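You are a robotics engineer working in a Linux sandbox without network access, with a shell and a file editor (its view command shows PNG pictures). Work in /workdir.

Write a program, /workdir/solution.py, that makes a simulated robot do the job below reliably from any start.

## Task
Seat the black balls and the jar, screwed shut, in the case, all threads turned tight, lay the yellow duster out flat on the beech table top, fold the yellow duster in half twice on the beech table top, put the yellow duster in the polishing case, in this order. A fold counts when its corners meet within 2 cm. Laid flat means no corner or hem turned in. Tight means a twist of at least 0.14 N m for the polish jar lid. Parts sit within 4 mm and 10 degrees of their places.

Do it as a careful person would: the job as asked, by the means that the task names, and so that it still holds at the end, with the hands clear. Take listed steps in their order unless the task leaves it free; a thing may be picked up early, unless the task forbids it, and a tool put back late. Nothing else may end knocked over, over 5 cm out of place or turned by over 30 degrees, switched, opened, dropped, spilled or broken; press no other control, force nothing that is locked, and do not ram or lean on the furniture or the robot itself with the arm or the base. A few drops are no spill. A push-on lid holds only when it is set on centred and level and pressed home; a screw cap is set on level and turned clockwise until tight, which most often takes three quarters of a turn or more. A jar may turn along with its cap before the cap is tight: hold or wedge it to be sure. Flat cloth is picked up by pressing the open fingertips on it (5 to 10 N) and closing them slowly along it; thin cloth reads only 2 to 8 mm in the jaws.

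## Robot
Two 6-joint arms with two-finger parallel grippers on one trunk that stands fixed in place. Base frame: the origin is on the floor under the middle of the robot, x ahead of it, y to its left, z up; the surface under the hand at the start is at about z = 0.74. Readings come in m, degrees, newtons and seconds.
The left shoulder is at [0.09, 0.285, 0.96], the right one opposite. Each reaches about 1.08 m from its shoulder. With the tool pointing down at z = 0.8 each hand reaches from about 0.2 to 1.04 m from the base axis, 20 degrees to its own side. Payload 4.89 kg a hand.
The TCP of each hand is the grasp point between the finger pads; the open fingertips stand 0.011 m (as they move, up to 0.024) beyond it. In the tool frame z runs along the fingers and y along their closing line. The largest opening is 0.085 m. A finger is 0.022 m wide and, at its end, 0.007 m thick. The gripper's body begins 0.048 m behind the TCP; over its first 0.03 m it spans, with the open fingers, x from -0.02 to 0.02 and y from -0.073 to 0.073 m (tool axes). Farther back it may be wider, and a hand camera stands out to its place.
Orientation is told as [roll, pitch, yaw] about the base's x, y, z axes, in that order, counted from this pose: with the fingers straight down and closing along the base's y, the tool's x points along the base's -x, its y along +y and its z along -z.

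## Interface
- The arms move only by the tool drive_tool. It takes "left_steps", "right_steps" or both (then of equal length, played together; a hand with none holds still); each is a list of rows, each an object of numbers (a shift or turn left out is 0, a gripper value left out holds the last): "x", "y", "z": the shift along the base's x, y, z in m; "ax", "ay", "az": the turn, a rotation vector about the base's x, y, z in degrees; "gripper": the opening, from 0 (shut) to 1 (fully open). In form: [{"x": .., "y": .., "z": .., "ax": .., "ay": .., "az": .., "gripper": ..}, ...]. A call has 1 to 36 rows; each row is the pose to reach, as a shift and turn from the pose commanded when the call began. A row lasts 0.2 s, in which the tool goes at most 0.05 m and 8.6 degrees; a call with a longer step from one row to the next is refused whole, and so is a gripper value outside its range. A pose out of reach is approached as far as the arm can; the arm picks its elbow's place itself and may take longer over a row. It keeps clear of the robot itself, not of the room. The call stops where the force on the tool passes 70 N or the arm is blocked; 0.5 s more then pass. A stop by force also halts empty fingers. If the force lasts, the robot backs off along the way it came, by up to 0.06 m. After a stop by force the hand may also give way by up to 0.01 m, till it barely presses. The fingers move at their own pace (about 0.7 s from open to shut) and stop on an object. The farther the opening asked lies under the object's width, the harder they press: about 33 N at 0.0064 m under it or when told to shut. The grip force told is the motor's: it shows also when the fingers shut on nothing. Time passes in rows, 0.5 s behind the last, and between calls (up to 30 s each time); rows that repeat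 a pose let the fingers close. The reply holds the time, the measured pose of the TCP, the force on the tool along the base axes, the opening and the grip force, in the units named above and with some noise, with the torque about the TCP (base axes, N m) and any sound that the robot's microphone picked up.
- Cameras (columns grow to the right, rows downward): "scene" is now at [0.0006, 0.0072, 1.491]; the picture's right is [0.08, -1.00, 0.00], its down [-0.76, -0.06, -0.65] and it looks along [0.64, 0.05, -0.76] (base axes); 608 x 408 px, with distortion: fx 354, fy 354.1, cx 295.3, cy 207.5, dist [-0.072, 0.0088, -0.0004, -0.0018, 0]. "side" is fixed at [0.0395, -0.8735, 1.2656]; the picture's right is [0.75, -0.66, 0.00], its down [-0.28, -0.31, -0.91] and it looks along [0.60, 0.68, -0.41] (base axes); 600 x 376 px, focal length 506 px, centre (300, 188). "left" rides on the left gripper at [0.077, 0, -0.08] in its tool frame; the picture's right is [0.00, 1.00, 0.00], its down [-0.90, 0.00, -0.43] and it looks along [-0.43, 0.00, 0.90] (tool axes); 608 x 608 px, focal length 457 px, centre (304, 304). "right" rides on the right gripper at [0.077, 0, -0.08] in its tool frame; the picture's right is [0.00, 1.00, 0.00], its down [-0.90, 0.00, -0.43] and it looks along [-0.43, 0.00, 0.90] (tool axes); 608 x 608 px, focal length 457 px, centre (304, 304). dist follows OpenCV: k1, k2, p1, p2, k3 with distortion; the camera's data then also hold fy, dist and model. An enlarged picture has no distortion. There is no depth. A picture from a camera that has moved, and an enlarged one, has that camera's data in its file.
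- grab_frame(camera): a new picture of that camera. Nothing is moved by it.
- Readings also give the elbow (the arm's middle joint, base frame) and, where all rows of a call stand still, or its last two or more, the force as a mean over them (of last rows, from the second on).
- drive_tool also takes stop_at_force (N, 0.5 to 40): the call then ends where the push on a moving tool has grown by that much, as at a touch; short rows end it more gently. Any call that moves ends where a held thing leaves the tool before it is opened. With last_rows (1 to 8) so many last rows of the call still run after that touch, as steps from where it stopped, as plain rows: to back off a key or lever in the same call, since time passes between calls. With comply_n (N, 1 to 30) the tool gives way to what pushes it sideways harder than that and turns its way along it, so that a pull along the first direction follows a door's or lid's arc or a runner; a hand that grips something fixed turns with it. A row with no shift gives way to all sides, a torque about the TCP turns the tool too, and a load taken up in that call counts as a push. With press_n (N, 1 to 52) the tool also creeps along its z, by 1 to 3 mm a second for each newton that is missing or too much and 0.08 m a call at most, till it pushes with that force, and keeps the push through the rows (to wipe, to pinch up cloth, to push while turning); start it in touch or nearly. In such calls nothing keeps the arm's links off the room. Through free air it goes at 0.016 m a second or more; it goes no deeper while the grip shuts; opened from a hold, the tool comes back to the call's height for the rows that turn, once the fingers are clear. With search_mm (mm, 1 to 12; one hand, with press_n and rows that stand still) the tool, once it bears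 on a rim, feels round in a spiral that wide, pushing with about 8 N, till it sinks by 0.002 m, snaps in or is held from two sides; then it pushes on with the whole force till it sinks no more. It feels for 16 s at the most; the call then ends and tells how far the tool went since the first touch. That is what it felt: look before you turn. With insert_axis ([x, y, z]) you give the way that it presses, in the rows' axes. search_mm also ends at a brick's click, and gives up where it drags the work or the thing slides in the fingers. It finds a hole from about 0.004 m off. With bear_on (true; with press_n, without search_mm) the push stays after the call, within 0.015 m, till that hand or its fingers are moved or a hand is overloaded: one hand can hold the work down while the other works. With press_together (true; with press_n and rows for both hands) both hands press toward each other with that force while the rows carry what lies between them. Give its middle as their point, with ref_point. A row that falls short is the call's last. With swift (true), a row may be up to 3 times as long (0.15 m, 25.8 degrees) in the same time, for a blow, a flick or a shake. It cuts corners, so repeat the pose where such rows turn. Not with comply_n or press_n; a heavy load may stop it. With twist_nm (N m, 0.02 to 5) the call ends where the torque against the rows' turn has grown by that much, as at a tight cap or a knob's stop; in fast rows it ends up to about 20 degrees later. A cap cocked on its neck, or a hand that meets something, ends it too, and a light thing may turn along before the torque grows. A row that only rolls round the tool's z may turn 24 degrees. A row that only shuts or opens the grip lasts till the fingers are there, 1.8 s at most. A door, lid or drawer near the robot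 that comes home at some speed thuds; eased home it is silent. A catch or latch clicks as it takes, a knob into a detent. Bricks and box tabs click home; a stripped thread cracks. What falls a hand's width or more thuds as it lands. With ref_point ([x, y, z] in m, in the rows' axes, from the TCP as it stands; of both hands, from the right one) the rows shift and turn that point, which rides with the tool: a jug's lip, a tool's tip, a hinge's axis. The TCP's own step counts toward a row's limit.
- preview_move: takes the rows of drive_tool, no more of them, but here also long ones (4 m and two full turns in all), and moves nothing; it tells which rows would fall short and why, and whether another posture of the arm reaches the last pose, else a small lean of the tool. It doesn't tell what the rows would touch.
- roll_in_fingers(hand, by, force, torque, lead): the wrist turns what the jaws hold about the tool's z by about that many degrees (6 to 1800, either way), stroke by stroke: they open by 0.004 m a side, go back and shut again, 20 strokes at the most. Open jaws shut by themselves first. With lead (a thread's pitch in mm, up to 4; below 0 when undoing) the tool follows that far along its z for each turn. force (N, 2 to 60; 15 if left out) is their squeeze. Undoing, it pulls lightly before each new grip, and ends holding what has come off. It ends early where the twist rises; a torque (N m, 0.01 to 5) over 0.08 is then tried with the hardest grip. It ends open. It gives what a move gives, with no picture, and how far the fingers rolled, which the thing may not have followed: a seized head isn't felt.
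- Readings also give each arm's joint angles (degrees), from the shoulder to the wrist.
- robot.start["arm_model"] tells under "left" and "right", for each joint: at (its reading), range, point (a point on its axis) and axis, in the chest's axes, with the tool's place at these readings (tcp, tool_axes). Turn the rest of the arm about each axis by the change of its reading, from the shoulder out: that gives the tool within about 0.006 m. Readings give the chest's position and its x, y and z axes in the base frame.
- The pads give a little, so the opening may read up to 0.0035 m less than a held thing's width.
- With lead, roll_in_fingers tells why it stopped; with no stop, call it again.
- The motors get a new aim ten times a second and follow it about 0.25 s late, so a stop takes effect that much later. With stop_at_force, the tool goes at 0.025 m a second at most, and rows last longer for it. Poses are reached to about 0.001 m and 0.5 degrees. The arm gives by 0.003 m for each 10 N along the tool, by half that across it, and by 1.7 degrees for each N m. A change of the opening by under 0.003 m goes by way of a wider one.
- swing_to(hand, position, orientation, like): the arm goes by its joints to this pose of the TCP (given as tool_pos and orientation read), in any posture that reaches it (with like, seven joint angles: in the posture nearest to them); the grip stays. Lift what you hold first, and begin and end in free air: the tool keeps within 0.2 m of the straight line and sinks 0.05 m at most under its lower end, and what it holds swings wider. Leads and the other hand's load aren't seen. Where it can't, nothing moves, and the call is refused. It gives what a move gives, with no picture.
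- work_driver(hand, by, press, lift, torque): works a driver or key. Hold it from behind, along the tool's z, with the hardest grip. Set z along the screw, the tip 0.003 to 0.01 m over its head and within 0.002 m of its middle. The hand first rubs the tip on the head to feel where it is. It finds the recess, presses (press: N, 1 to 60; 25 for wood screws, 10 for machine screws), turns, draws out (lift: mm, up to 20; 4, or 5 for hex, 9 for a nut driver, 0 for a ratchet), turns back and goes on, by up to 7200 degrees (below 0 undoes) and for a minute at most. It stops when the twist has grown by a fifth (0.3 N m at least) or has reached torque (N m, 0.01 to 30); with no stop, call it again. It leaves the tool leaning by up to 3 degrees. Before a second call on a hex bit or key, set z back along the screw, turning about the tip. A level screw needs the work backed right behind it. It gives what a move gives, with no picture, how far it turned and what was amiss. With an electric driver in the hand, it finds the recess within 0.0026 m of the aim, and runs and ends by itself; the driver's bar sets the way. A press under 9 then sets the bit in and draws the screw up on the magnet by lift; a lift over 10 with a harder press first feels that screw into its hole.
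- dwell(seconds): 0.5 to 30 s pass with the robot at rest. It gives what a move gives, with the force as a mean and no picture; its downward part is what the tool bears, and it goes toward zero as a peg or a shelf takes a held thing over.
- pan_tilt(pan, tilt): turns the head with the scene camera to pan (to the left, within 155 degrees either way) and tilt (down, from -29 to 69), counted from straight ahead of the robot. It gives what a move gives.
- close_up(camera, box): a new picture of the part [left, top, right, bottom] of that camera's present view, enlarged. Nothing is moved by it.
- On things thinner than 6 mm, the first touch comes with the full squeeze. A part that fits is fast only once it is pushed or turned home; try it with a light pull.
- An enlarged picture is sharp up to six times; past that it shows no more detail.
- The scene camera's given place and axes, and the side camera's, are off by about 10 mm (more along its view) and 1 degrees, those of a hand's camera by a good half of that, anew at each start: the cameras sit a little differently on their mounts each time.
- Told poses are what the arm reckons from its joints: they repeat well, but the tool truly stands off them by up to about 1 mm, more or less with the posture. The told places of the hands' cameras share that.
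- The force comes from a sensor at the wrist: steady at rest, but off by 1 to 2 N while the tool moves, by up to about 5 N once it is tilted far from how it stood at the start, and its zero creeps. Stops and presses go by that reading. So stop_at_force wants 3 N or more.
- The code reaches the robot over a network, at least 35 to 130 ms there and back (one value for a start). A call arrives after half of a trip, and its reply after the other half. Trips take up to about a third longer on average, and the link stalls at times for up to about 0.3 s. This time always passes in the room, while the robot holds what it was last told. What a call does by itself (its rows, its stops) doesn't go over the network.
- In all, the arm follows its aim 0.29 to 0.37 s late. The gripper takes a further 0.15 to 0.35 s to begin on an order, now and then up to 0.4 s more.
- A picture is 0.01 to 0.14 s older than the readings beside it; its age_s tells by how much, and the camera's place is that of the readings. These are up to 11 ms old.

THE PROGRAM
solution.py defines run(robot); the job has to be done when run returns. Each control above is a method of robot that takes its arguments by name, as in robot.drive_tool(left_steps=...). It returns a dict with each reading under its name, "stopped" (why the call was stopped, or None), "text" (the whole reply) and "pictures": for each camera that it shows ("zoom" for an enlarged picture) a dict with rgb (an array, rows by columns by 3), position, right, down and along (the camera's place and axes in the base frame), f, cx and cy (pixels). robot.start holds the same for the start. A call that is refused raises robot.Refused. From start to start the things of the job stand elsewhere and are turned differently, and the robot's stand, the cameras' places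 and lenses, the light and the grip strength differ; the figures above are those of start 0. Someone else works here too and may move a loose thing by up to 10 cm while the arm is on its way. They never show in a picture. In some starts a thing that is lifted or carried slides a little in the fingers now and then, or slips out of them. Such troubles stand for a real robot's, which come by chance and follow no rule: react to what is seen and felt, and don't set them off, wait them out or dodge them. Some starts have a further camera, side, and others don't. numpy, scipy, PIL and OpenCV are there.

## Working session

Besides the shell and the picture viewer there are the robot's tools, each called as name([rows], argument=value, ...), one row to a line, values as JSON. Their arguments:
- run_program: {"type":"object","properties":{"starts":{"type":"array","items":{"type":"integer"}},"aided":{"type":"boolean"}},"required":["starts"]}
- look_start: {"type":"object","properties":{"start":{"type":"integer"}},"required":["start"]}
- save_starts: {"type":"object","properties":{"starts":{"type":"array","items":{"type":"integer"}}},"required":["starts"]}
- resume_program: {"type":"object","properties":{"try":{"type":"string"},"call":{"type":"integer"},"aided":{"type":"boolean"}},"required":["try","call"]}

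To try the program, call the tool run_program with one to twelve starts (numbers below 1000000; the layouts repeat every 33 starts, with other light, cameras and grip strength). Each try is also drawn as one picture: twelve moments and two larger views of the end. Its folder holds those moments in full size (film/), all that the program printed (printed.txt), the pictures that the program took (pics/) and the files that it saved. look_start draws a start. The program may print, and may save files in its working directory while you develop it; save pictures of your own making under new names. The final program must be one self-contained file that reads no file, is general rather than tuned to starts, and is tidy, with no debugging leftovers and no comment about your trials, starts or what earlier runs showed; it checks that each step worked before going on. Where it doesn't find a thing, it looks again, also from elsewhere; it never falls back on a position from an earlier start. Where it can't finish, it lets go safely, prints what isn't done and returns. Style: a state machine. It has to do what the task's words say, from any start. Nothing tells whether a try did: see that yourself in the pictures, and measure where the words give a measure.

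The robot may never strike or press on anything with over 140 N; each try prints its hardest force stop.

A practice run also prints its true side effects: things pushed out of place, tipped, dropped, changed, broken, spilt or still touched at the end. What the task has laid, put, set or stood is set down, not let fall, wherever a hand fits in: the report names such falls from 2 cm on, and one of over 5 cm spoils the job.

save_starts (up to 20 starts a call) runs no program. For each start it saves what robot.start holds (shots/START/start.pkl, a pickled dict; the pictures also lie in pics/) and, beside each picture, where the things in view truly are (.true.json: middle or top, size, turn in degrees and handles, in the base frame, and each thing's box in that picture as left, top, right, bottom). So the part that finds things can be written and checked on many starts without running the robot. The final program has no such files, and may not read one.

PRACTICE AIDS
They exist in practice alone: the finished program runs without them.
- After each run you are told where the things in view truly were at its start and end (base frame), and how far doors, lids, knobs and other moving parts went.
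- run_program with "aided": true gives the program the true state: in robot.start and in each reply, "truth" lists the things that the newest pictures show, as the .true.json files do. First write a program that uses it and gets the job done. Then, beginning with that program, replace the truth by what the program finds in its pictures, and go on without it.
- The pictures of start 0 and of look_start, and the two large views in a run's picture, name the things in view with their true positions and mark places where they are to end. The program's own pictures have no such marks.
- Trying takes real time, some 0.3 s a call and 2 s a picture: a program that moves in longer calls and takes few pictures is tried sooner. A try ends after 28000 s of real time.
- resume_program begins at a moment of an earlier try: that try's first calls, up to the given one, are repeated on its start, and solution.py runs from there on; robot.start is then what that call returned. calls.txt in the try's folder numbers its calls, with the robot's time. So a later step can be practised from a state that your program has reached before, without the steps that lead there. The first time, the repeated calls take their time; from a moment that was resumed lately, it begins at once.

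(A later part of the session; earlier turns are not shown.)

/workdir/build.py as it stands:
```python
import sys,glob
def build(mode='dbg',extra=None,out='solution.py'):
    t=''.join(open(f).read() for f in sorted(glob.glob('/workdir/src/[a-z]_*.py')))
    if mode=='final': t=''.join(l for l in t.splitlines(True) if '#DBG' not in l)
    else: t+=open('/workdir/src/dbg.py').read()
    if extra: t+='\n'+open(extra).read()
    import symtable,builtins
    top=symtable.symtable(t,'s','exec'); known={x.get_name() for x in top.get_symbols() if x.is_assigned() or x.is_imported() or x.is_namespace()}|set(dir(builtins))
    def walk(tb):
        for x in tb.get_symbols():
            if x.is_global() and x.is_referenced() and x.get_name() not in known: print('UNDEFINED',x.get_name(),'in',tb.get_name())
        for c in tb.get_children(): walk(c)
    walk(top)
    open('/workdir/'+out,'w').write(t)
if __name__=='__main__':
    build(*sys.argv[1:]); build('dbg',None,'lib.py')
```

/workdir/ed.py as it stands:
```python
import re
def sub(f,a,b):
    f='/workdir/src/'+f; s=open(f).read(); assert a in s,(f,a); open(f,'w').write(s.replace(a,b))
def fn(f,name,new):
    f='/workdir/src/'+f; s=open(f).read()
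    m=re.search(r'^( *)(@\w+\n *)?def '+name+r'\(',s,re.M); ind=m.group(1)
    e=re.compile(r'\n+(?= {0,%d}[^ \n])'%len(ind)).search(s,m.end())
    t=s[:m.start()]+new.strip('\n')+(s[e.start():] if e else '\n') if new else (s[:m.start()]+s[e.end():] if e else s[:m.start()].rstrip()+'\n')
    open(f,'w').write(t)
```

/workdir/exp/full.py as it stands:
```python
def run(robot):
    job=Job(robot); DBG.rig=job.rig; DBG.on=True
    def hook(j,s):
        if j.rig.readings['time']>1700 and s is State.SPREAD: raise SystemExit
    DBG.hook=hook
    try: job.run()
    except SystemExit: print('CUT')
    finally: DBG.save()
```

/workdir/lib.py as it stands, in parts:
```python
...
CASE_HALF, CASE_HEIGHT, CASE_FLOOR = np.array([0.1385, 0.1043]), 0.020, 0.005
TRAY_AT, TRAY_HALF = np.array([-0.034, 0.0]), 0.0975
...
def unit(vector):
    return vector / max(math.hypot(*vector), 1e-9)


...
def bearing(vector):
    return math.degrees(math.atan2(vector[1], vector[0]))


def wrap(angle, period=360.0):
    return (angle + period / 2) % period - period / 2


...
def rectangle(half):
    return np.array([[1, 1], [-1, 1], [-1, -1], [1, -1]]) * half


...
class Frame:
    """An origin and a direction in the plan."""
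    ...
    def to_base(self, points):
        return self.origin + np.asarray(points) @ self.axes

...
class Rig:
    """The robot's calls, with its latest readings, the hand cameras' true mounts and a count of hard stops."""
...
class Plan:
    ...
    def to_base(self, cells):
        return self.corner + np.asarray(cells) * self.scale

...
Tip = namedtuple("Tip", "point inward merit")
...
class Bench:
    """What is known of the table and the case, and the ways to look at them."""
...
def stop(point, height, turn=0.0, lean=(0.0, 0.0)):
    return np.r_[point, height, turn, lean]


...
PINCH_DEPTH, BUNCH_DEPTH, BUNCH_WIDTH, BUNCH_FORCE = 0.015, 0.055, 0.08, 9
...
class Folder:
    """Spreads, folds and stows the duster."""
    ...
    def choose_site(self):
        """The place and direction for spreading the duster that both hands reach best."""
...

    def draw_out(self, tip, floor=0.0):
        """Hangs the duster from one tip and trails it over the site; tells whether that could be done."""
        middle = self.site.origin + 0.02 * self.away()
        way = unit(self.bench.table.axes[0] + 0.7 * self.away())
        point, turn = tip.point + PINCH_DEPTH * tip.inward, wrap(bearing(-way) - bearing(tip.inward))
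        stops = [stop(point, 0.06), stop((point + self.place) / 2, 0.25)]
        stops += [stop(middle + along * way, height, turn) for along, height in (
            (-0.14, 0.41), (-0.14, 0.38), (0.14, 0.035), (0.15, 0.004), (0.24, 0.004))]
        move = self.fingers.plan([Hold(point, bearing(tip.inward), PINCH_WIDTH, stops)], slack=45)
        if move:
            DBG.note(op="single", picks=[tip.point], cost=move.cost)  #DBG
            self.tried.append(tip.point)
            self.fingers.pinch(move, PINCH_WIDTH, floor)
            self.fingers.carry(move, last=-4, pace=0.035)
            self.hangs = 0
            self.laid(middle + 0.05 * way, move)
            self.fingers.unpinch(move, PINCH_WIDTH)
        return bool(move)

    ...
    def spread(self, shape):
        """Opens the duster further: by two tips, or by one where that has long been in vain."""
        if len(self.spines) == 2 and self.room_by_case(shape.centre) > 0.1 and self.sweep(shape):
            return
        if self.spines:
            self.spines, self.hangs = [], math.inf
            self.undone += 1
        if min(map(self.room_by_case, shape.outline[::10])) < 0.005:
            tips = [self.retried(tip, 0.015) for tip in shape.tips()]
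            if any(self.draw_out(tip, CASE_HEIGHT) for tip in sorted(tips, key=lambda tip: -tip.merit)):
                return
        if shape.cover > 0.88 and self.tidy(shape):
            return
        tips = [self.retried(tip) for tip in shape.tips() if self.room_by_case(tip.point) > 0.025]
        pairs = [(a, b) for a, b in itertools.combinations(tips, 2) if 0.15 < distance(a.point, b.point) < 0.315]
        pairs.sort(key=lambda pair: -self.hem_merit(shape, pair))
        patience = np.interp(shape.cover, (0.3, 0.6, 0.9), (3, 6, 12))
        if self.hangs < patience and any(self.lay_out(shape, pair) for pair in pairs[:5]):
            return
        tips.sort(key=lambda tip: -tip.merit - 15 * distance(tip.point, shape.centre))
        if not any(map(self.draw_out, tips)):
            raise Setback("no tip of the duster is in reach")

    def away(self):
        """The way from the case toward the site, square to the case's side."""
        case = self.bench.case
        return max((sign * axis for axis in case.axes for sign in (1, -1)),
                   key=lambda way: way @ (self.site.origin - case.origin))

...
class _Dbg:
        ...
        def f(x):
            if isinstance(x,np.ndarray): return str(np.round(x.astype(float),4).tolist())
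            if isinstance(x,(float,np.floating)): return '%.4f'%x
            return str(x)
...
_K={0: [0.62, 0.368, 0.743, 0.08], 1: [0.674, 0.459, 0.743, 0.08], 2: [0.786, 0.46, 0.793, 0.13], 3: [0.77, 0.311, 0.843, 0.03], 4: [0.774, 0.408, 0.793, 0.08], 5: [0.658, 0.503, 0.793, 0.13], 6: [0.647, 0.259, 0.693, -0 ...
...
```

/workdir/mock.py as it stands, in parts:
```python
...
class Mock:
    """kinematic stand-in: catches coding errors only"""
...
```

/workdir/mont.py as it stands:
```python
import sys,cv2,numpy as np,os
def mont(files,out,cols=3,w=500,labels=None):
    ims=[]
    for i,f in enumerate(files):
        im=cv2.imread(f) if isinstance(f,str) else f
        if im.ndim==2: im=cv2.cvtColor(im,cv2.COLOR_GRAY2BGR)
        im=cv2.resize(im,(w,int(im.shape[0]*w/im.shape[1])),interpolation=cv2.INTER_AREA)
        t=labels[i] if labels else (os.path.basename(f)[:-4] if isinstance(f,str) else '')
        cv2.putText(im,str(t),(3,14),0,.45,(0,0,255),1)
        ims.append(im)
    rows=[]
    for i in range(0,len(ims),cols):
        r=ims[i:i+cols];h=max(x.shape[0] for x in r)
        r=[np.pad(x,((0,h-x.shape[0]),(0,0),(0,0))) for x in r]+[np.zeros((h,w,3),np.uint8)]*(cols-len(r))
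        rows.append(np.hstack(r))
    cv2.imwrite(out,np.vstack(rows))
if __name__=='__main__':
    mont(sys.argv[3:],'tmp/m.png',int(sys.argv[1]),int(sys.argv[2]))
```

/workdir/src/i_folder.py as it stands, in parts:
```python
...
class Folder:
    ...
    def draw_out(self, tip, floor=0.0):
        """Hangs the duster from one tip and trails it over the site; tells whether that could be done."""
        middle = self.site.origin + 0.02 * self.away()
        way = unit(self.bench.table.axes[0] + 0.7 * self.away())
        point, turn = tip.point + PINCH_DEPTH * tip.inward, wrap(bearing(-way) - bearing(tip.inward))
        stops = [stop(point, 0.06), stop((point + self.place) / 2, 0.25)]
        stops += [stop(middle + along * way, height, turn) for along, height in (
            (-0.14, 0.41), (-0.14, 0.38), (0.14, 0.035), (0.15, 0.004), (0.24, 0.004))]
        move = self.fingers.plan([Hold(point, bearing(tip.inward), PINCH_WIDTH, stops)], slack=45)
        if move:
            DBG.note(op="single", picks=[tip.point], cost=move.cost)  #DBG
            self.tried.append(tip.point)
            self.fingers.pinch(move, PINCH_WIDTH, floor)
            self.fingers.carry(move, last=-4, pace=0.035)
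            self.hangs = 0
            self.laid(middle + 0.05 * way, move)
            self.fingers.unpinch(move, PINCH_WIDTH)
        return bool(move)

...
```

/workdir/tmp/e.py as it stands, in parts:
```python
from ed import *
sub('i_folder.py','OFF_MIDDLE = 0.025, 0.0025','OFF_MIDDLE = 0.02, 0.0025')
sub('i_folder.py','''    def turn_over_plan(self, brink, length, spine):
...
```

View /workdir/tmp/m.png

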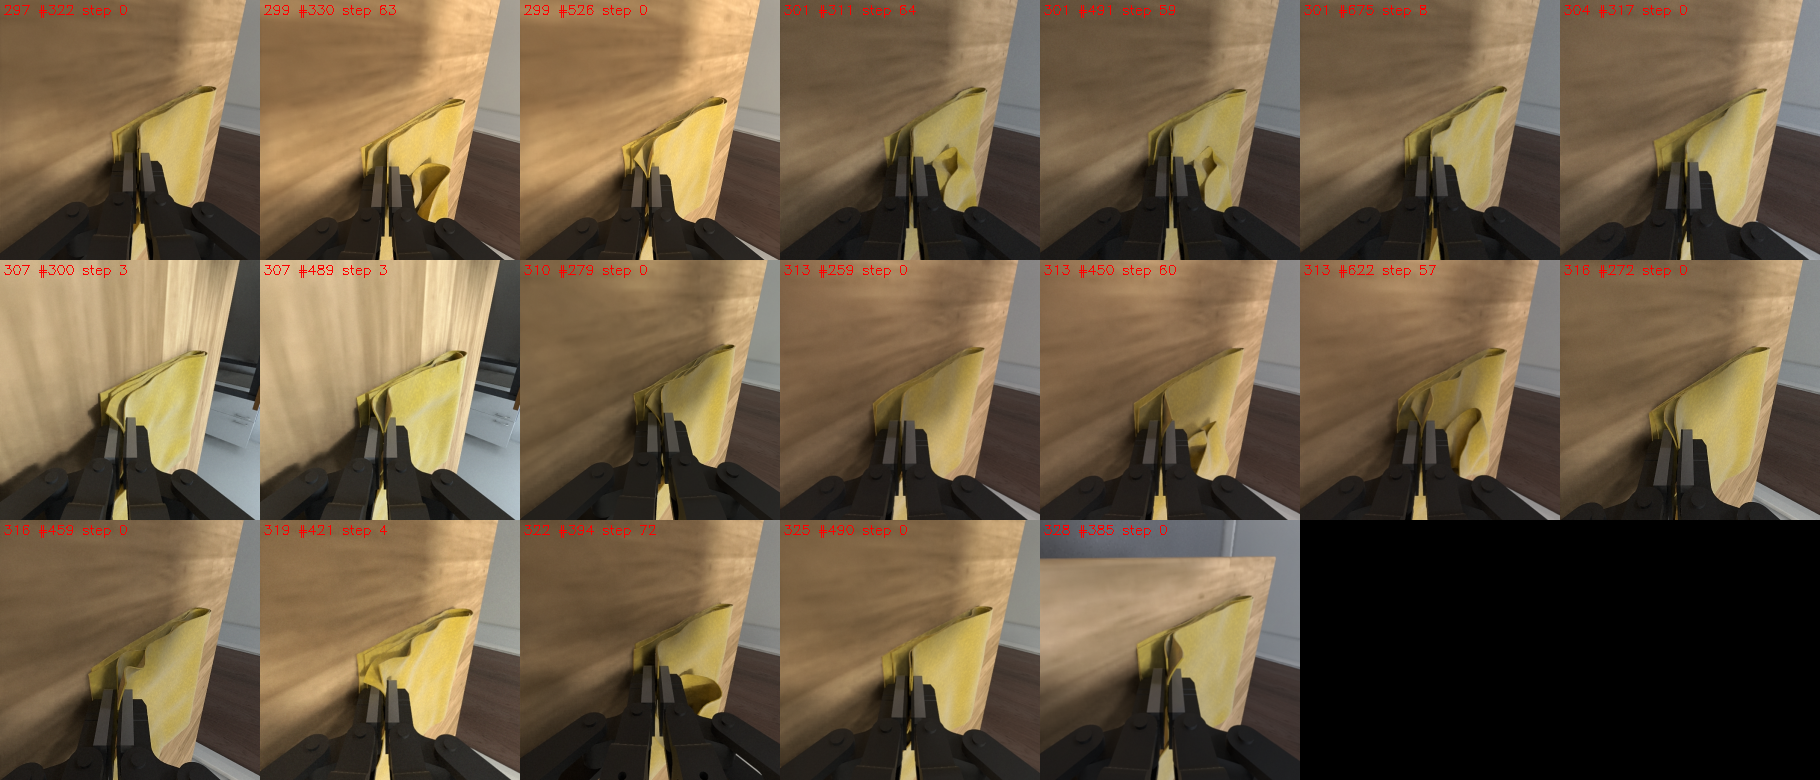

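```bash
cd /workdir && cat tmp/d.py; cat src/a_core.py
```

```text
from an import *
from mock import Mock
import time,lib
class FP:
    def __init__(s,C):
        s.scale=.001; s.corner=C.mean(0)-.25; st=np.arange(500); s.points=s.corner+np.stack(np.meshgrid(st,st),-1)*.001; s.light=s.red=s.seen=np.zeros((500,500))
    to_cells=Plan.to_cells; inside=Plan.inside
for s in (0,31,10,17,23,13,20,6,3):
    k=lib._K[s]; ang=-45*(s==10); tb=Frame(k[2:],ang); cs=tb.to_base([-.03,-.315])
    rig=Rig(Mock(s));b=Bench(rig);f=Folder(b);b.table=tb;b.half=np.array([.287,.595]);b.case=Frame(cs,ang);rig.facing=ang
    b.see_edge=lambda x:Frame(x.to_base([.005,0]),x.angle);f.site=f.choose_site();f.place=f.site.origin;C=f.site.to_base(rectangle(.146));o=[s,tb.to_local(f.site.origin).round(2),f.site.angle-ang]; f.held=[]
    seat=np.r_[b.case.to_base(POCKET_AT),.055]; arm=rig.arms['right']; o.append('lid %s'%Packer(b).least_pitch(arm,LID,(np.r_[cs,0],0),(seat,arm.azimuth(seat)+9)))
    T=[Tip(c,unit(f.place-c),1) for c in C]
    for nm,i,j in(('L',0,1),('R',2,3),('F',3,0),('N',1,2)):
        t=time.time(); m=f.hang_plan([T[i],T[j]]); o.append(nm+(':%.1f'%m.cost+str([(round(wrap(r[-1][3]+90-f.site.angle,180)),round(np.linalg.norm(r[-1][4:]))) for r in m.routes.values()]).replace(' ','') if m else '-')+'(%.0fs)'%(time.time()-t))
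    def do(g,C):
        DBG.seen={}; f.place=C.mean(0)
        try: g(Shape(resampled(C,.001),FP(C)))
        except Setback as e: o.append(str(e))
        o.append('%s:%.1f'%(DBG.seen.get('op'),DBG.seen.get('cost') or 0)); return DBG.seen.get('op')
    do(f.spread,C); do(f.spread,C-f.site.axes[0]*.02); f.hangs=99; do(f.spread,Frame(k[:2],20).to_base(rectangle(.06)))
    do(f.fold_once,C); f.length=.295; br=f.choose_brink(); m=f.turn_over_plan(br,.02,f.spines[0]+wrap(br.angle+90-f.spines[0],180)); o+=[tb.to_local(br.origin).round(2),list(m.routes),round(m.cost,3)]
    while do(f.fold_twice,Frame(f.place,f.spines[0]).to_base(rectangle(np.array([.073,.146]))))=='slide' and len(o)<24: pass
    while do(f.stow,Frame(f.place,f.spines[1]).to_base(rectangle(.073)))=='slide' and len(o)<26: pass
    print(*o)
"""Packs the polishing case: both balls, the jar screwed shut, then the duster, spread and folded twice.

Lengths are in metres and angles in degrees, in the base frame. A pose is (x, y, z, yaw, lean_x, lean_y):
the TCP, the tool's turn about the vertical, and the horizontal way and amount by which the fingers lean.
"""
import contextlib
import enum
import functools
import itertools
import math
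from collections import Counter, namedtuple

import cv2
import numpy as np
from scipy import ndimage
from scipy.optimize import least_squares, minimize
from scipy.spatial.distance import cdist
from scipy.spatial.transform import Rotation

HANDS = ("left", "right")
OTHER = {"left": "right", "right": "left"}
UP = np.array([0.0, 0.0, 1.0])

# The robot
TOOL_DOWN = np.diag([-1.0, 1.0, -1.0])
CAMERA_PLACE = np.array([0.077, 0.0, -0.08])
CAMERA_AXES = np.array([[0.0, 1.0, 0.0], [-0.9026, 0.0, -0.4305], [-0.4305, 0.0, 0.9026]]).T
FULL_OPEN = 0.085
FINGER_HALF_WIDTH = 0.011
TRUNK_ROOM, WALL_ROOM = 0.33, 0.16
ROW_KEYS = ("x", "y", "z", "ax", "ay", "az")
MAX_ROWS = 36

# The things
TABLE_Z = 0.74
BALL_RADIUS = 0.0064
REST_LIFT = 0.0048
JAR_FLATS, JAR_SHOULDER, JAR_HEIGHT, NECK_RADIUS, POLISH_RADIUS = 0.042, 0.034, 0.045, 0.0165, 0.0147
LID_RADIUS, LID_HEIGHT, THREAD_DEPTH = 0.0205, 0.012, 0.005
CASE_HALF, CASE_HEIGHT, CASE_FLOOR = np.array([0.1385, 0.1043]), 0.020, 0.005
TRAY_AT, TRAY_HALF = np.array([-0.034, 0.0]), 0.0975
POCKET_AT = np.array([0.0922, 0.0])
SOCKETS_AT = np.array([[0.0922, 0.07], [0.0922, -0.07]])
DUSTER_SIDE = 0.293


class Setback(Exception):
    """A step did not work out; the state machine recovers and tries it again."""


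class Missing(Setback):
    """A part was looked for from all sides, in vain."""


# ---------------------------------------------------------------- geometry

def unit(vector):
    return vector / max(math.hypot(*vector), 1e-9)


def distance(a, b):
    return math.dist(a, b)


def heading(angle):
    return np.array([np.cos(np.radians(angle)), np.sin(np.radians(angle))])


def bearing(vector):
    return math.degrees(math.atan2(vector[1], vector[0]))


def wrap(angle, period=360.0):
    return (angle + period / 2) % period - period / 2


def above(points, height):
    """Points of the plan at a height over the table."""
    points = np.asarray(points, float)[..., :2]
    return np.concatenate([points, np.full(points.shape[:-1] + (1,), TABLE_Z + height)], axis=-1)


def ring(centre, radius, count=24, start=0.0):
    return np.asarray(centre)[:2] + radius * heading(start + np.arange(count) * 360 / count).T


def rectangle(half):
    return np.array([[1, 1], [-1, 1], [-1, -1], [1, -1]]) * half


def midpoints(corners):
    return (corners + np.roll(corners, 1, axis=0)) / 2


def divided(rows, parts=4):
    """The rows, with others set in evenly between them."""
    return np.vstack([rows[:1]] + [np.linspace(a, b, parts + 1)[1:] for a, b in itertools.pairwise(rows)])


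class Frame:
    """An origin and a direction in the plan."""

    def __init__(self, origin, angle):
        self.origin, self.angle = np.array(origin, float), float(angle)
        self.axes = np.array([heading(angle), heading(angle + 90)])

    def to_base(self, points):
        return self.origin + np.asarray(points) @ self.axes

    def to_local(self, points):
        return (np.asarray(points)[..., :2] - self.origin) @ self.axes.T


def rotation(vector):
    return cv2.Rodrigues(np.radians(vector))[0]


def tool_axes(pose):
    return rotation([pose[5], -pose[4], 0.0]) @ rotation([0.0, 0.0, pose[3]]) @ TOOL_DOWN


def turn_between(pose, goal):
    return Rotation.from_matrix(tool_axes(goal) @ tool_axes(pose).T).as_rotvec(degrees=True)


def shifted(pose, shift):
    moved = np.array(pose, float)
    moved[:len(shift)] += shift
    return moved


def raised(pose, rise):
    return shifted(pose, UP * rise)


def tip_length(width):
    """How far the fingertips stand beyond the TCP; they swing on an arc as they close."""
    return 0.057 * np.sqrt(1 - (width / 0.114 - 0.103) ** 2) - 0.0329


def pose_with(offset, point, yaw, lean=(0.0, 0.0)):
    """The pose that brings a place given in tool axes to a point."""
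    pose = np.r_[point, yaw, lean]
    return shifted(pose, -tool_axes(pose) @ offset)


def place_of(offset, pose):
    return pose[:3] + tool_axes(pose) @ offset


TIP = UP * tip_length(0.0)


# ---------------------------------------------------------------- arms

class Arm:
    """Reach and outline of one arm, taken from the robot's own joint model."""

    def __init__(self, model, chest):
        point, axis = np.array(model["point"]) + chest, np.array(model["axis"])
        tcp = np.array(model["tcp"]) + chest
        self.base = point[0]
        self.upper = np.linalg.norm(np.cross(point[3] - point[1], axis[1]))
        self.fore = np.linalg.norm(np.cross(point[4] - point[3], axis[1]))
        self.inset = (point[5] - point[0]) @ axis[1]
        self.knuckle = abs((point[6] - point[5]) @ axis[5])
        self.tool = abs((tcp - point[5]) @ axis[6])

    def azimuth(self, point):
        out = np.asarray(point)[:2] - self.base[:2]
        return bearing(out) - np.degrees(math.asin(self.inset / max(math.hypot(*out), abs(self.inset))))

    def wrist(self, pose):
        """The three wrist joints, from the forearm's end to the tool's root."""
        along = tool_axes(pose)[:, 2]
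        root = pose[:3] - self.tool * along
        x, y = heading(self.azimuth(root) + 90)
        middle = root - self.knuckle * unit(np.array([-along[2] * y, along[2] * x, along[0] * y - along[1] * x]))
        return middle - (self.inset * x, self.inset * y, 0.0), middle, root

    def wrist_is_clear(self, pose, height=-TABLE_Z):
        """Whether the wrist's joints keep off the trunk, and this high over the table."""
        return all(math.hypot(x, y) > TRUNK_ROOM and z > TABLE_Z + height for x, y, z in self.wrist(pose))

    def spare(self, pose):
        """The stretch that the arm has left at a pose; below zero it is out of reach."""
        end, middle, root = self.wrist(pose)
        roughly = pose[3] - self.azimuth(root)
        roll = roughly + wrap(bearing((middle - root) @ tool_axes(pose)) - roughly)
        return self.upper + self.fore - 0.010 - distance(end, self.base) if abs(roll) < 165 else -1.0

    def leaning(self, offset, point, yaw, lean=(0.0, 0.0), most=60):
        """Like pose_with, leaning outward as much as it takes to reach; None if that is too much."""
        out = heading(self.azimuth(point))
        for more in range(0, most + 1, 2):
            pose = pose_with(offset, point, yaw, lean + more * out)
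            if self.spare(pose) >= 0:
                return pose
        return None

    def pitching(self, offset, point, yaw, tilt=0.0, most=34):
        """Like leaning, but about the fingers' closing line only, which thus stays level."""
        sense = np.sign(heading(yaw) @ heading(self.azimuth(point))) or 1.0
        for pitch in np.arange(tilt * sense, most + 1, 2) * sense:
            pose = pose_with(offset, point, yaw, pitch * heading(yaw))
            if min(self.spare(pose), self.spare(raised(pose, 0.04))) >= 0:
                return pose
        return None

    def lifted(self, pose, height):
        """A pose over the given one with the TCP at least this high, leaning as reach asks."""
        point = above(pose, max(height, pose[2] - TABLE_Z))
        reached = self.leaning(np.zeros(3), point, pose[3], pose[4:])
        return np.r_[point, pose[3:]] if reached is None else reached

    def spheres(self, pose):
        """Centres and radii of spheres that cover the forearm, wrist, gripper and camera."""
        end, middle, root = self.wrist(pose)
        span, way = distance(end, self.base), unit(end - self.base)
        along = (span ** 2 + self.upper ** 2 - self.fore ** 2) / (2 * span)
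        elbow = self.base + along * way + np.sqrt(max(self.upper ** 2 - along ** 2, 0)) * unit(UP - way * way[2])
        gripper = np.array([[0, 0, 0.01], [0, 0.03, -0.03], [0, -0.03, -0.03], [0, 0.035, -0.065],
                            [0, -0.035, -0.065], CAMERA_PLACE, [0, 0, -0.11], [0, 0, -0.15], [0, 0, -0.19]])
        centres = np.vstack([np.linspace(elbow, end, 7), (end + middle) / 2, middle, root,
                             pose[:3] + gripper @ tool_axes(pose).T])
        return centres, np.r_[[0.06] * 10, 0.02, [0.027] * 4, 0.03, [0.048] * 3]


class Rig:
    """The robot's calls, with its latest readings, the hand cameras' true mounts and a count of hard stops."""

    def __init__(self, robot):
        self.robot = robot
        self.readings = dict(robot.start)
        chest = np.array(robot.start["chest position"])
        self.arms = {hand: Arm(robot.start["arm_model"][hand], chest) for hand in HANDS}
        self.mounts = {hand: np.zeros(6) for hand in HANDS}
        self.facing = 0.0
        self.knocks = 0

    def call(self, name, **arguments):
        reply = getattr(self.robot, name)(**arguments)
        self.readings.update(reply)
        self.knocks += "passed its limit" in (reply.get("stopped") or "")
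        DBG.call(self, name, arguments, reply)  #DBG
        return reply

    def width(self, hand):
        return self.readings[hand + "_width"]

    def force(self, hand):
        return np.array(self.readings[hand + "_ft_force"])

    def pose(self, hand):
        position = np.array(self.readings[hand + "_tool_pos"])
        turn = Rotation.from_euler("xyz", self.readings[hand + "_orientation"], degrees=True)
        along = turn.apply(-UP)
        lean = unit(along[:2]) * np.degrees(np.arctan2(np.linalg.norm(along[:2]), -along[2]))
        upright = Rotation.from_rotvec([-lean[1], lean[0], 0.0], degrees=True) * turn
        azimuth = self.arms[hand].azimuth(position)
        return np.r_[position, azimuth + wrap(upright.as_rotvec(degrees=True)[2] - azimuth), lean]

    def gap(self, poses):
        """The least room between the two arms at these poses."""
        (left, left_radii), (right, right_radii) = (self.arms[hand].spheres(poses[hand]) for hand in HANDS)
        return (cdist(left, right) - left_radii[:, None] - right_radii).min()

    def follow(self, paths, pace=0.045, turn_pace=7.5, width=None, **options):
        """Moves the hands together through their lists of poses; returns why that was stopped, or None."""
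        tracks = {hand: [self.pose(hand)] for hand in paths}
        for goals in zip(*paths.values()):
            legs = [(track[-1], goal) for track, goal in zip(tracks.values(), goals)]
            length = max(max(distance(a[:3], b[:3]) / pace, distance(a[3:], b[3:]) / turn_pace) for a, b in legs)
            for track, (a, b) in zip(tracks.values(), legs):
                track.extend(np.linspace(a, b, int(length) + 2)[1:])
        done, last = 0, len(next(iter(tracks.values()))) - 1
        while done < last:
            end = min(done + MAX_ROWS, last)
            while any(distance(pose[3:], track[done][3:]) > 150
                      for track in tracks.values() for pose in track[done:end + 1]):
                end -= 1
            steps = {hand + "_steps": [self.row(track[done], pose, width) for pose in track[done + 1:end + 1]]
                     for hand, track in tracks.items()}
            stopped = self.call("drive_tool", **steps, **options)["stopped"]
            if stopped:
                return stopped
            done = end
        return None

    @staticmethod
    def row(origin, pose, width):
        row = dict(zip(ROW_KEYS, np.r_[pose[:3] - origin[:3], turn_between(origin, pose)].tolist()))
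        if width is not None:
            row["gripper"] = float(np.clip(width / FULL_OPEN, 0, 1))
        return row

    def move_all(self, paths, **options):
        """Like follow, for moves that have to arrive."""
        if any(pose is None for path in paths.values() for pose in path):
            raise Setback("a pose is out of reach")
        stopped = self.follow(paths, **options)
        if stopped:
            raise Setback(stopped)
        for hand, path in paths.items():
            if distance(self.pose(hand)[:3], path[-1][:3]) > 0.015:
                raise Setback(f"the {hand} hand fell short of its goal")

    def move(self, hand, *path, **options):
        self.move_all({hand: path}, **options)

    def travel(self, goals, height=0.11, width=None):
        """Takes hands to poses by ways that keep this high over the table; a hand with none draws back."""
        if any(goal is None for goal in goals.values()):
            raise Setback("a pose is out of reach")
        ways = {hand: self.way_to(hand, goals.get(hand, self.rest(hand)), height) for hand in HANDS}
        crossings = zip(*(np.linspace(*way[:2], 12)[1:] for way in ways.values()))
        if goals and any(self.gap(dict(zip(HANDS, poses))) < 0.015 for poses in crossings):
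            self.travel({})
            ways = {hand: self.way_to(hand, goal, height) for hand, goal in goals.items()}
        self.move_all(ways, width=width)

    def way_to(self, hand, goal, height):
        return [self.arms[hand].lifted(pose, height) for pose in (self.pose(hand), goal)] + [goal]

    def rest(self, hand):
        """A hand's pose on its own side, out of the other's way and view."""
        arm = self.arms[hand]
        place = above(arm.base[:2] + 0.48 * heading(self.facing + (15 if hand == "left" else -15)), 0.3)
        return np.r_[place, arm.azimuth(place), 0, 0]

    def touch(self, hand, depth, force=4.0):
        """Sinks by at most this depth; tells whether the tool met something."""
        return bool(self.follow({hand: [raised(self.pose(hand), -depth)]}, pace=0.003, stop_at_force=force))

    def grip(self, hands, *widths, **options):
        rows = [{"gripper": float(np.clip(width / FULL_OPEN, 0, 1))} for width in widths]
        self.call("drive_tool", **{hand + "_steps": rows for hand in hands}, **options)

    def view(self, hand):
        picture = self.call("grab_frame", camera=hand)["pictures"][hand]
        return View.of_hand(picture, self.pose(hand), self.mounts[hand])

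    def sighting(self, hand, point, reach, yaw=None, lean=(0.0, 0.0)):
        """The pose whose camera sees a point from this far, clear of the fingers."""
        arm = self.arms[hand]
        offset = CAMERA_PLACE + reach * CAMERA_AXES @ unit(np.array([0.0, -0.17, 1.0]))
        return arm.leaning(offset, point, arm.azimuth(point) if yaw is None else yaw, np.array(lean))

    def look(self, hand, point, reach, yaw=None, lean=(0.0, 0.0)):
        self.travel({hand: self.sighting(hand, point, reach, yaw, lean)}, width=FULL_OPEN)
        self.call("dwell", seconds=0.5)
        return self.view(hand)
```

```bash
cd /workdir && cat > tmp/j1.py <<'E'
from an import *
from mock import Mock
import lib,time
class Stop(Exception): pass
for s in range(33):
    k=lib._K[s]; ang=-45*(s==10); tb=Frame(k[2:],ang); cs=tb.to_base([-.03,-.315])
    rig=Rig(Mock(s));b=Bench(rig);f=Folder(b);b.table=tb;b.half=np.array([.287,.595]);b.case=Frame(cs,ang);rig.facing=ang
    f.site=f.choose_site(); f.place=b.case.to_base(TRAY_AT); o=[s,cs.round(2),f.site.origin.round(2)]
    def pinch(m,*a): o.append('%s%.1f'%(list(m.routes)[0][0],m.cost)); raise Stop
    f.fingers.pinch=pinch
    for c in Frame(f.place,ang).to_base(rectangle(.07)):
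        t=Tip(c+.015*unit(f.place-c),unit(f.place-c),0)
        try: f.draw_out(t,.02); o.append('-')
        except Stop: pass
    print(*o)
E
python3 - < tmp/j1.py
```

```text
0 [ 0.71 -0.24] [0.65 0.14] l0.1 l0.2 l0.7 l2.2
1 [ 0.71 -0.24] [0.65 0.14] l0.1 l0.2 l0.7 l2.2
2 [ 0.76 -0.18] [0.7  0.17] l0.1 l0.2 l0.7 l2.4
3 [ 0.81 -0.29] [0.75 0.05] l1.2 l2.4 l1.9 -
4 [ 0.76 -0.24] [0.7  0.14] l0.4 l0.2 l1.0 l3.3
5 [ 0.76 -0.18] [0.7  0.17] l0.1 l0.2 l0.7 l2.4
6 [ 0.66 -0.34] [0.6  0.04] l0.3 l0.3 r1.2 r1.2
7 [ 0.71 -0.29] [0.65 0.09] l0.4 l0.2 l1.2 r2.7
8 [ 0.81 -0.29] [0.75 0.05] l1.1 l2.4 l1.9 -
9 [ 0.71 -0.24] [0.65 0.14] l0.1 l0.2 l0.7 l2.3
10 [ 0.44 -0.71] [ 0.79 -0.35] r1.7 r1.7 r1.3 r1.3
11 [ 0.71 -0.29] [0.65 0.09] l0.4 l0.2 l1.2 r2.7
12 [ 0.76 -0.29] [0.7  0.09] l0.8 l1.1 l1.5 -
13 [ 0.86 -0.44] [0.8 0. ] - - - -
14 [ 0.81 -0.24] [0.75 0.08] l0.8 l1.0 l1.5 -
15 [ 0.76 -0.34] [0.7  0.04] l1.1 l2.7 l2.0 r3.0
16 [ 0.71 -0.38] [ 0.65 -0.01] l1.2 r1.6 r1.6 r1.6
17 [ 0.61 -0.29] [0.55 0.09] l0.1 l0.3 l0.8 r1.0
18 [ 0.81 -0.29] [0.75 0.05] l1.2 l2.4 l1.9 -
19 [ 0.71 -0.29] [0.65 0.09] l0.4 l0.2 l1.2 r2.7
20 [ 0.86 -0.18] [0.8  0.13] l1.1 l1.4 l1.5 -
21 [ 0.66 -0.24] [0.6  0.14] l0.1 l0.2 l0.7 l1.1
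22 [ 0.76 -0.24] [0.7  0.14] l0.4 l0.2 l1.0 l3.3
23 [ 0.71 -0.14] [0.65 0.24] l0.1 l0.2 l0.6 l0.4
24 [ 0.86 -0.44] [0.8 0. ] - - - -
25 [ 0.86 -0.34] [0.8 0. ] - - - -
26 [ 0.76 -0.18] [0.7  0.17] l0.1 l0.2 l0.7 l2.4
27 [ 0.71 -0.18] [0.65 0.19] l0.1 l0.2 l0.6 l1.1
28 [ 0.81 -0.29] [0.75 0.05] l1.1 l2.4 l1.9 -
29 [ 0.71 -0.18] [0.65 0.19] l0.1 l0.2 l0.6 l1.1
30 [ 0.71 -0.18] [0.65 0.19] l0.1 l0.2 l0.6 l1.1
31 [ 0.91 -0.18] [0.85 0.13] l2.1 l4.2 l2.6 -
32 [ 0.71 -0.38] [ 0.65 -0.01] l1.2 r1.6 r1.6 r1.6
```

```bash
cd /workdir && cat > tmp/x.py <<'E'
from ed import sub
sub('i_folder.py','''    def draw_out(self, tip, floor=0.0):
        """Hangs the duster from one tip and trails it over the site; tells whether that could be done."""
        middle = self.site.origin + 0.02 * self.away()
        way = unit(self.bench.table.axes[0] + 0.7 * self.away())
        point, turn = tip.point + PINCH_DEPTH * tip.inward, wrap(bearing(-way) - bearing(tip.inward))
''','''    def draw_out(self, tips, floor=0.0):
        """Draws the duster out by the first of some tips that allows it, untwisted if it can; tells whether it did."""
        return any(self.draw_by(tip, twist, floor) for twist in (0, 45, -45, 90, -90) for tip in tips)

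    def draw_by(self, tip, twist, floor):
        """Hangs the duster from one tip and trails it over the site; tells whether that could be done."""
        middle = self.site.origin + 0.02 * self.away()
        way = unit(self.bench.table.axes[0] + 0.7 * self.away())
        point, turn = tip.point + PINCH_DEPTH * tip.inward, wrap(bearing(-way) - bearing(tip.inward) + twist)
''')
sub('i_folder.py','''            if any(self.draw_out(tip, CASE_HEIGHT) for tip in sorted(tips, key=lambda tip: -tip.merit)):
''','''            if self.draw_out(sorted(tips, key=lambda tip: -tip.merit), CASE_HEIGHT):
''')
sub('i_folder.py','''        if not any(map(self.draw_out, tips)):
''','''        if not self.draw_out(tips):
''')
E
python3 - < tmp/x.py; python3 build.py dbg exp/full.py
cat > tmp/j1.py <<'E'
from an import *
from mock import Mock
import lib,time
class Stop(Exception): pass
for s in (3,10,13,25,31,16):
  for da in (0,8,-8):
    k=lib._K[s]; ang=-45*(s==10); tb=Frame(k[2:],ang); cs=tb.to_base([-.03,-.315])
    rig=Rig(Mock(s));b=Bench(rig);f=Folder(b);b.table=tb;b.half=np.array([.287,.595]);b.case=Frame(cs,ang+da);rig.facing=ang
    f.site=f.choose_site(); f.place=b.case.to_base(TRAY_AT); o=[s,cs.round(2),f.site.origin.round(2)]
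    def pinch(m,*a): r=list(m.routes.values())[0]; o.append('%s%.1f/%d'%(list(m.routes)[0][0],m.cost,np.linalg.norm(r[0][4:]))); raise Stop
    f.fingers.pinch=pinch
    for tw in (0,45,-45,90,-90):
      o.append('|')
      for c in Frame(f.place,ang).to_base(rectangle(.07)):
        t=Tip(c+.015*unit(f.place-c),unit(f.place-c),0)
        try: f.draw_by(t,tw,.02); o.append('-')
        except Stop: pass
    print(*o)
E
python3 - < tmp/j1.py
```

```text
3 [ 0.81 -0.29] [0.75 0.05] | l1.2/24 l2.4/20 l1.9/22 - | l1.3/24 l2.2/20 l3.7/28 - | l1.5/24 l2.7/20 l1.3/22 - | l1.6/24 l2.4/20 l2.4/22 - | l2.2/24 l2.3/20 l1.1/22 -
3 [ 0.81 -0.29] [0.75 0.05] | l1.2/24 l2.5/22 l2.0/24 - | l1.2/24 l2.3/22 l3.9/26 - | l1.5/24 l2.8/22 l1.4/24 - | l1.5/24 l2.4/22 l2.4/24 - | l2.2/24 l2.4/22 l1.2/24 -
3 [ 0.81 -0.29] [0.75 0.05] | l1.2/22 l2.3/17 l1.9/22 - | l1.2/22 l2.1/17 l3.7/27 - | l1.4/22 l2.7/20 l1.3/22 - | l1.6/22 l2.3/17 l2.6/22 - | l2.1/22 l2.3/20 l1.1/22 -
10 [ 0.44 -0.71] [ 0.79 -0.35] | r1.7/0 r1.7/0 r1.3/0 r1.3/0 | r0.6/0 r0.6/0 r1.8/0 r1.2/0 | r1.4/0 r1.5/0 r0.5/0 r0.5/0 | r0.5/0 r0.5/0 r1.7/0 r1.1/0 | r1.5/0 r1.5/0 r0.6/0 r0.7/0
10 [ 0.44 -0.71] [ 0.79 -0.35] | r1.7/0 r1.7/0 r1.4/0 r1.4/0 | r0.6/0 r0.6/0 r1.8/0 r1.2/0 | r1.4/0 r1.4/0 r0.5/0 r0.5/0 | r0.5/0 r0.5/0 r1.8/0 r1.1/0 | r1.5/0 r1.4/0 r0.6/0 r0.7/0
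10 [ 0.44 -0.71] [ 0.79 -0.35] | r1.7/0 r1.7/0 r1.5/0 r1.5/0 | r0.6/0 r0.6/0 r1.8/0 r1.2/0 | r1.4/0 r1.5/0 r0.5/0 r0.5/0 | r0.5/0 r0.5/0 r1.7/0 r1.1/0 | r1.5/0 r1.5/0 r0.6/0 r0.7/0
13 [ 0.86 -0.44] [0.8 0. ] | - - - - | - - - - | - - - - | - - - - | - - - -
13 [ 0.86 -0.44] [0.8 0. ] | - - - - | - - - - | - - - - | - - - - | - - - -
13 [ 0.86 -0.44] [0.8 0. ] | - - - - | - - - - | - - - - | - - - - | - - - -
25 [ 0.86 -0.34] [0.8 0. ] | - - - - | - - - - | - - - - | - - - - | - - - -
25 [ 0.86 -0.34] [0.8 0. ] | - - - - | - - - - | - - - - | - - - - | - - - -
25 [ 0.86 -0.34] [0.8 0. ] | - - - - | - - - - | - - - - | - - - - | - - - -
31 [ 0.91 -0.18] [0.85 0.13] | l2.1/28 l4.2/22 l2.6/24 - | l2.1/28 l2.8/20 l3.8/26 - | l4.0/34 l3.8/20 l3.8/24 - | l3.1/30 l3.0/20 l4.2/26 - | l3.2/28 l3.7/20 l1.9/24 -
31 [ 0.91 -0.18] [0.85 0.13] | l2.1/30 l4.1/22 l2.5/24 - | l2.1/30 l2.9/22 l3.8/27 - | - l3.7/22 l3.6/34 - | l3.0/30 l3.1/22 l3.7/24 - | l3.1/30 l3.8/22 l1.8/24 -
31 [ 0.91 -0.18] [0.85 0.15] | l2.3/28 l4.1/20 l2.7/24 - | l2.1/28 l2.8/18 l3.9/25 - | l4.3/34 l3.8/18 l3.7/32 - | l3.1/30 l2.9/18 l4.2/25 - | l3.3/28 l3.8/18 l1.9/24 -
16 [ 0.71 -0.38] [ 0.65 -0.01] | l1.2/24 r1.6/0 r1.6/0 r1.6/0 | r0.4/0 r0.4/0 r1.6/0 r1.1/0 | r1.2/0 r1.2/0 r0.5/0 r0.5/0 | r0.5/0 r0.5/0 r1.7/0 r1.1/0 | r1.5/0 r1.3/0 r0.5/0 r0.5/0
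16 [ 0.71 -0.38] [ 0.65 -0.01] | l1.2/24 r1.4/0 r1.6/0 r1.6/0 | r0.4/0 r0.4/0 r1.6/0 r1.0/0 | r1.1/0 r1.1/0 r0.4/0 r0.4/0 | r0.5/0 r0.5/0 r1.7/0 r1.1/0 | r1.5/0 r1.3/0 r0.5/0 r0.5/0
16 [ 0.71 -0.38] [0.65 0.01] | l1.1/22 r2.0/0 r1.8/0 r1.8/0 | r0.6/0 r0.6/0 r1.8/0 r1.2/0 | r1.3/0 r1.3/0 r0.6/0 r0.6/0 | r0.6/0 r0.6/0 r1.8/0 r1.2/0 | r1.6/0 r1.4/0 r0.6/0 r0.7/0
```

```bash
cd /workdir && cat > tmp/x.py <<'E'
from ed import sub
sub('i_folder.py','''allows it, untwisted if it can; tells whether it did."""
        return any(self.draw_by(tip, twist, floor) for twist in (0, 45, -45, 90, -90) for tip in tips)

    def draw_by(self, tip, twist, floor):''','''allows it, as far as in reach; tells whether it did."""
        return any(self.draw_by(tip, share, floor) for share in (1.0, 0.6, 0.3) for tip in tips)

    def draw_by(self, tip, share, floor):''')
sub('i_folder.py',' - bearing(tip.inward) + twist)',' - bearing(tip.inward))')
sub('i_folder.py','stop(middle + along * way, height, turn)','stop(middle + share * along * way, height, turn)')
E
python3 - < tmp/x.py; python3 build.py dbg exp/full.py; sed -i 's/for tw in (0,45,-45,90,-90)/for tw in (1,.6,.3)/' tmp/j1.py; python3 - < tmp/j1.py
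```

```text
3 [ 0.81 -0.29] [0.75 0.05] | l1.2/24 l2.4/20 l1.9/22 - | l1.2/24 r2.1/0 l2.0/22 r2.0/0 | r0.2/0 r0.2/0 r0.3/0 r0.3/0
3 [ 0.81 -0.29] [0.75 0.05] | l1.2/24 l2.5/22 l2.0/24 - | l1.2/24 r2.1/0 r2.1/0 r2.1/0 | r0.2/0 r0.2/0 r0.4/0 r0.4/0
3 [ 0.81 -0.29] [0.75 0.05] | l1.2/22 l2.3/17 l1.9/22 - | l1.1/22 r2.2/0 l1.9/22 r2.0/0 | r0.2/0 r0.2/0 r0.3/0 r0.3/0
10 [ 0.44 -0.71] [ 0.79 -0.35] | r1.7/0 r1.7/0 r1.3/0 r1.3/0 | r0.3/0 r0.3/0 r0.2/0 r0.2/0 | r0.3/0 r0.3/0 r0.2/0 r0.2/0
10 [ 0.44 -0.71] [ 0.79 -0.35] | r1.7/0 r1.7/0 r1.4/0 r1.4/0 | r0.3/0 r0.3/0 r0.2/0 r0.2/0 | r0.3/0 r0.3/0 r0.2/0 r0.2/0
10 [ 0.44 -0.71] [ 0.79 -0.35] | r1.7/0 r1.7/0 r1.5/0 r1.5/0 | r0.3/0 r0.3/0 r0.2/0 r0.2/0 | r0.3/0 r0.3/0 r0.2/0 r0.2/0
13 [ 0.86 -0.44] [0.8 0. ] | - - - - | r2.2/0 r2.3/0 r2.5/0 r2.5/0 | r0.2/0 r0.2/0 r0.4/0 r0.4/0
13 [ 0.86 -0.44] [0.8 0. ] | - - - - | r2.1/0 r2.3/0 r2.6/0 r2.6/0 | r0.2/0 r0.2/0 r0.4/0 r0.4/0
13 [ 0.86 -0.44] [0.8 0. ] | - - - - | r2.3/0 r2.5/0 r2.5/0 r2.5/0 | r0.2/0 r0.2/0 r0.4/0 r0.4/0
25 [ 0.86 -0.34] [0.8 0. ] | - - - - | r2.2/0 r2.3/0 r2.5/0 r2.5/0 | r0.2/0 r0.2/0 r0.4/0 r0.4/0
25 [ 0.86 -0.34] [0.8 0. ] | - - - - | r2.1/0 r2.2/0 r2.6/0 r2.6/0 | r0.2/0 r0.2/0 r0.4/0 r0.4/0
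25 [ 0.86 -0.34] [0.8 0. ] | - - - - | r2.3/0 r2.4/0 r2.5/0 r2.5/0 | r0.2/0 r0.2/0 r0.4/0 r0.4/0
31 [ 0.91 -0.18] [0.85 0.13] | l2.1/28 l4.2/22 l2.6/24 - | l1.5/28 l2.4/20 l2.0/24 - | l1.4/28 l2.4/20 l2.0/24 r3.2/0
31 [ 0.91 -0.18] [0.85 0.13] | l2.1/30 l4.1/22 l2.5/24 - | l1.5/30 l2.5/22 l2.0/24 - | l1.5/30 l2.5/22 l2.1/24 r3.2/0
31 [ 0.91 -0.18] [0.85 0.15] | l2.3/28 l4.1/20 l2.7/24 - | l1.5/28 l2.3/18 l1.9/24 - | l1.5/28 l2.3/18 l2.0/24 -
16 [ 0.71 -0.38] [ 0.65 -0.01] | l1.2/24 r1.6/0 r1.6/0 r1.6/0 | r0.2/0 r0.2/0 r0.3/0 r0.3/0 | r0.2/0 r0.2/0 r0.4/0 r0.4/0
16 [ 0.71 -0.38] [ 0.65 -0.01] | l1.2/24 r1.4/0 r1.6/0 r1.6/0 | r0.2/0 r0.2/0 r0.4/0 r0.4/0 | r0.2/0 r0.2/0 r0.4/0 r0.4/0
16 [ 0.71 -0.38] [0.65 0.01] | l1.1/22 r2.0/0 r1.8/0 r1.8/0 | r0.2/0 r0.2/0 r0.3/0 r0.3/0 | r0.2/0 r0.2/0 r0.3/0 r0.3/0
```

```bash
cd /workdir && ls -t exp | head -12; ls -d runs/05[89]* runs/06[0-6]*; grep -l "zoom" exp/*; for f in $(ls -t exp/e*.py | head -7); do echo "== $f"; cat $f | head -40; done
```

```text
redo.py
full.py
e33.py
e32.py
e31.py
e30.py
e27.py
e26.py
e24.py
e25.py
e23.py
e22.py
runs/058_start198
runs/058_start200
runs/058_start202
runs/058_start205
runs/058_start208
runs/058_start211
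runs/058_start214
runs/058_start217
runs/058_start220
runs/058_start223
runs/058_start226
runs/058_start229
runs/059_start220
runs/060_start220
runs/061_start220
runs/062_start208
runs/063_start208
runs/064_start208
runs/065_start208
runs/066_start208
exp/e24.py
exp/e25.py
exp/e26.py
exp/e27.py
exp/e30.py
== exp/e33.py
def run(robot):
    rig,b,f=RESTORE(robot,SNAP); f.place=b.case.to_base(TRAY_AT)
    try:
        for i in range(2):
            s=f.see(); print(s.meets_fingers(),s.cover)
            if i or not s.meets_fingers(): break
            f.free(s)
    finally: DBG.save()
== exp/e32.py
def sw1(f,shape):
    corners = shape.corners()
    flap = [point for point in shape.inner_edges() if depth_in(corners, point) > QUARTERED.step]
    if len(flap) < 200: return False
    corner = corners[cdist(corners, flap).mean(axis=1).argmin()]
    out=unit(corner-shape.centre); inward=-out; reach=.08; c=shape.centre+out*.055
    if V==1:
        move = f.fingers.plan([Hold(c, bearing(inward), reach, [stop(c, 0.03)])], slack=15)
        (hand, route), = move.routes.items()
        poses = [shifted(pose, np.r_[np.zeros(4), -LEAN * inward]) for pose in route[1::-1]]
        f.fingers.begin(move._replace(routes={hand: poses}), (0.003, reach), STROKE_FORCE + 1)
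        DBG.pic(hand,'laid')
        f.fingers.withdraw([hand])
    else:
        start = shape.centre - 0.02 * out
        stops = [stop(start, 0.04), stop(start, H), stop(shape.centre+.025*out, H), stop(shape.centre+.075*out, 0.04), stop(corner, 0.06)]
        move = f.fingers.plan([Hold(start, bearing(out) + 90, 0.0, stops)], slack=90)
        (hand, route), = move.routes.items()
        f.fingers.hover({hand: route[2]}, 0.01)
        f.rig.move(hand, *route[2:], pace=0.015)
    return True
def run(robot):
    rig,b,f=RESTORE(robot,SNAP)
    try:
        for i in range(2):
            s=f.see(); K=np.array(DBG.truth('yellow duster')[0]['own_corners']); print(f.is_neat(s),round(1000*cdist(K,K).max()),DBG.seen['sides'],DBG.seen['step'])
            if i or not sw1(f,s): break
    finally: DBG.save()
V=1;LEAN=8;H=.017
== exp/e31.py
def run(robot):
    rig,b,f=RESTORE(robot,SNAP); k=Packer(b)
    job=Job(robot); job.rig=rig; job.bench=b; job.folder=f; job.packer=k
    try:
        b.views=[b.overview(np.array([.62,-.25]),.4)]
        for i in range(3):
            try: k.right_jar(); break
            except Setback as e: print(e); job.let_go()
        b.see_case(); print(DBG.truth('polish jar'))
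    finally: DBG.save()
== exp/e30.py
def run(robot):
    global OFF_MIDDLE
    rig,b,f=RESTORE(robot,SNAP); F=f.fingers
    OFF_MIDDLE=OFFX
    c=F.carry
    def carry(move,first=2,last=None,**k):
        for a,z in ((3,8),(8,10),(10,12),(12,14),(14,None)):
            rig.move_all({h:r[a:z] for h,r in move.routes.items()},**k); DBG.zoom(f.place,half=.2); DBG.pic(next(iter(move.routes)),'laid')
    if ZOOM: F.carry=carry; rig.call('pan_tilt',pan=bearing(f.place),tilt=45)
    try:
        s=f.see(); p=DBG.seen; f.fold_twice(s); s=f.see(); ok=s.is_folded(f.spines)
        inner,outer=p['picks']; fr=Frame(inner,bearing(outer-inner))
        K=np.array(DBG.truth('yellow duster')[0]['own_corners']); l=np.c_[fr.to_local(K),K[:,2]-.741]
        print(ok,'gap',round(1000*cdist(K,K).max()),np.round(l*1000).astype(int).tolist(),np.round(DBG.seen.get('sides',0),3))
    finally: DBG.save()
OFFX=0.030; ZOOM=1
== exp/e27.py
def run(robot):
    rig,b,f=RESTORE(robot,SNAP); f.spines=[180,-90]; F=f.fingers
    c=F.carry
    def carry(move,first=2,last=None,**k):
        for a,z in ([(2,5)] if first==2 else [(5,6),(6,8),(8,last)]): c(move,a,z,**k); DBG.zoom(rig.pose(next(iter(move.routes)))[:2]+(-.03,.04),half=.14)
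    F.carry=carry
    try:
        for i in range(4):
            sh=f.see(); sh.is_folded(2)
            if f.is_stowed(sh): break
            f.stow(sh)
        f.slide(Frame(sh.centre,0),Frame(sh.centre+(.012,.012),8)); f.see()
    finally: DBG.save()
== exp/e26.py
def trial(rig,b,f,kind,depth,W,force=7):
    F=f.fingers; sh=f.see(); C=sh.corners()
    diag=unit(heading(f.spines[0])+heading(f.spines[1])); apex=max(C,key=diag.dot); diag=unit(apex-sh.centre)
    box,half=box_around(sh.outline,f.spines[1]); side=box.axes[1]*np.sign(box.axes[1]@diag)
    if kind=='diag': way=diag; point=apex-depth*diag; closing=bearing(diag)+90; sweep=0
    else: way=box.axes[0]; point=apex-depth*way-.012*side; closing=bearing(-side); sweep=W
    stops=[stop(point+a*way,h) for a,h in((.01,.043),(.1,.043),(.13,.02),(.15,.01),(.151,.01))]
    move=F.plan([Hold(point,closing,sweep,stops)]); (h,R),=move.routes.items()
    DBG.note(op='stow',picks=[point],kind=(kind,depth,W))
    F.begin(move,(W,0),force,.01); DBG.widths([h]); DBG.pic(h,'laid')
    F.carry(move,last=7,pace=.015); DBG.zoom(rig.pose(h)[:2]-.05*way,half=.14)
    F.carry(move,first=7,last=11,pace=.015); DBG.zoom(rig.pose(h)[:2]-.05*way,half=.14); DBG.pic(h,'laid')
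    F.carry(move,first=11,last=-4,pace=.015)
    F.press([h],5); F.rub({h:R[0]-R[1]},(.004,W+.004),5); F.withdraw([h])
    f.place=sh.centre+.15*way; s2=f.see(); f.slide(box_around(s2.outline,box.angle)[0],box)
def run(robot):
    rig,b,f=RESTORE(robot,SNAP); f.spines=[180,-90]
    try:
        sh=f.see(); f.slide(Frame(sh.centre,0),Frame(sh.centre+(0,.15),0))
        for v in VARIANTS: trial(rig,b,f,*v)
    finally: DBG.save()
VARIANTS=[("diag",.055,.08,7),("diag",.05,.07,10),("diag",.055,.08,10),("diag",.05,.07,7)]
== exp/e24.py
def run(robot):
    rig,b,f=RESTORE(robot,SNAP); F=f.fingers; P.update(sw=.064)
    c=F.carry
    def carry(move,**k): c(move,**k); DBG.zoom(rig.pose(next(iter(move.routes)))[:2]+(0,.04),half=.13)
    F.carry=carry
    try: f.spine=-90; f.stow(f.see()); sh=f.see(); f.is_stowed(sh) or (f.stow(sh),f.see())
    finally: DBG.save()
```

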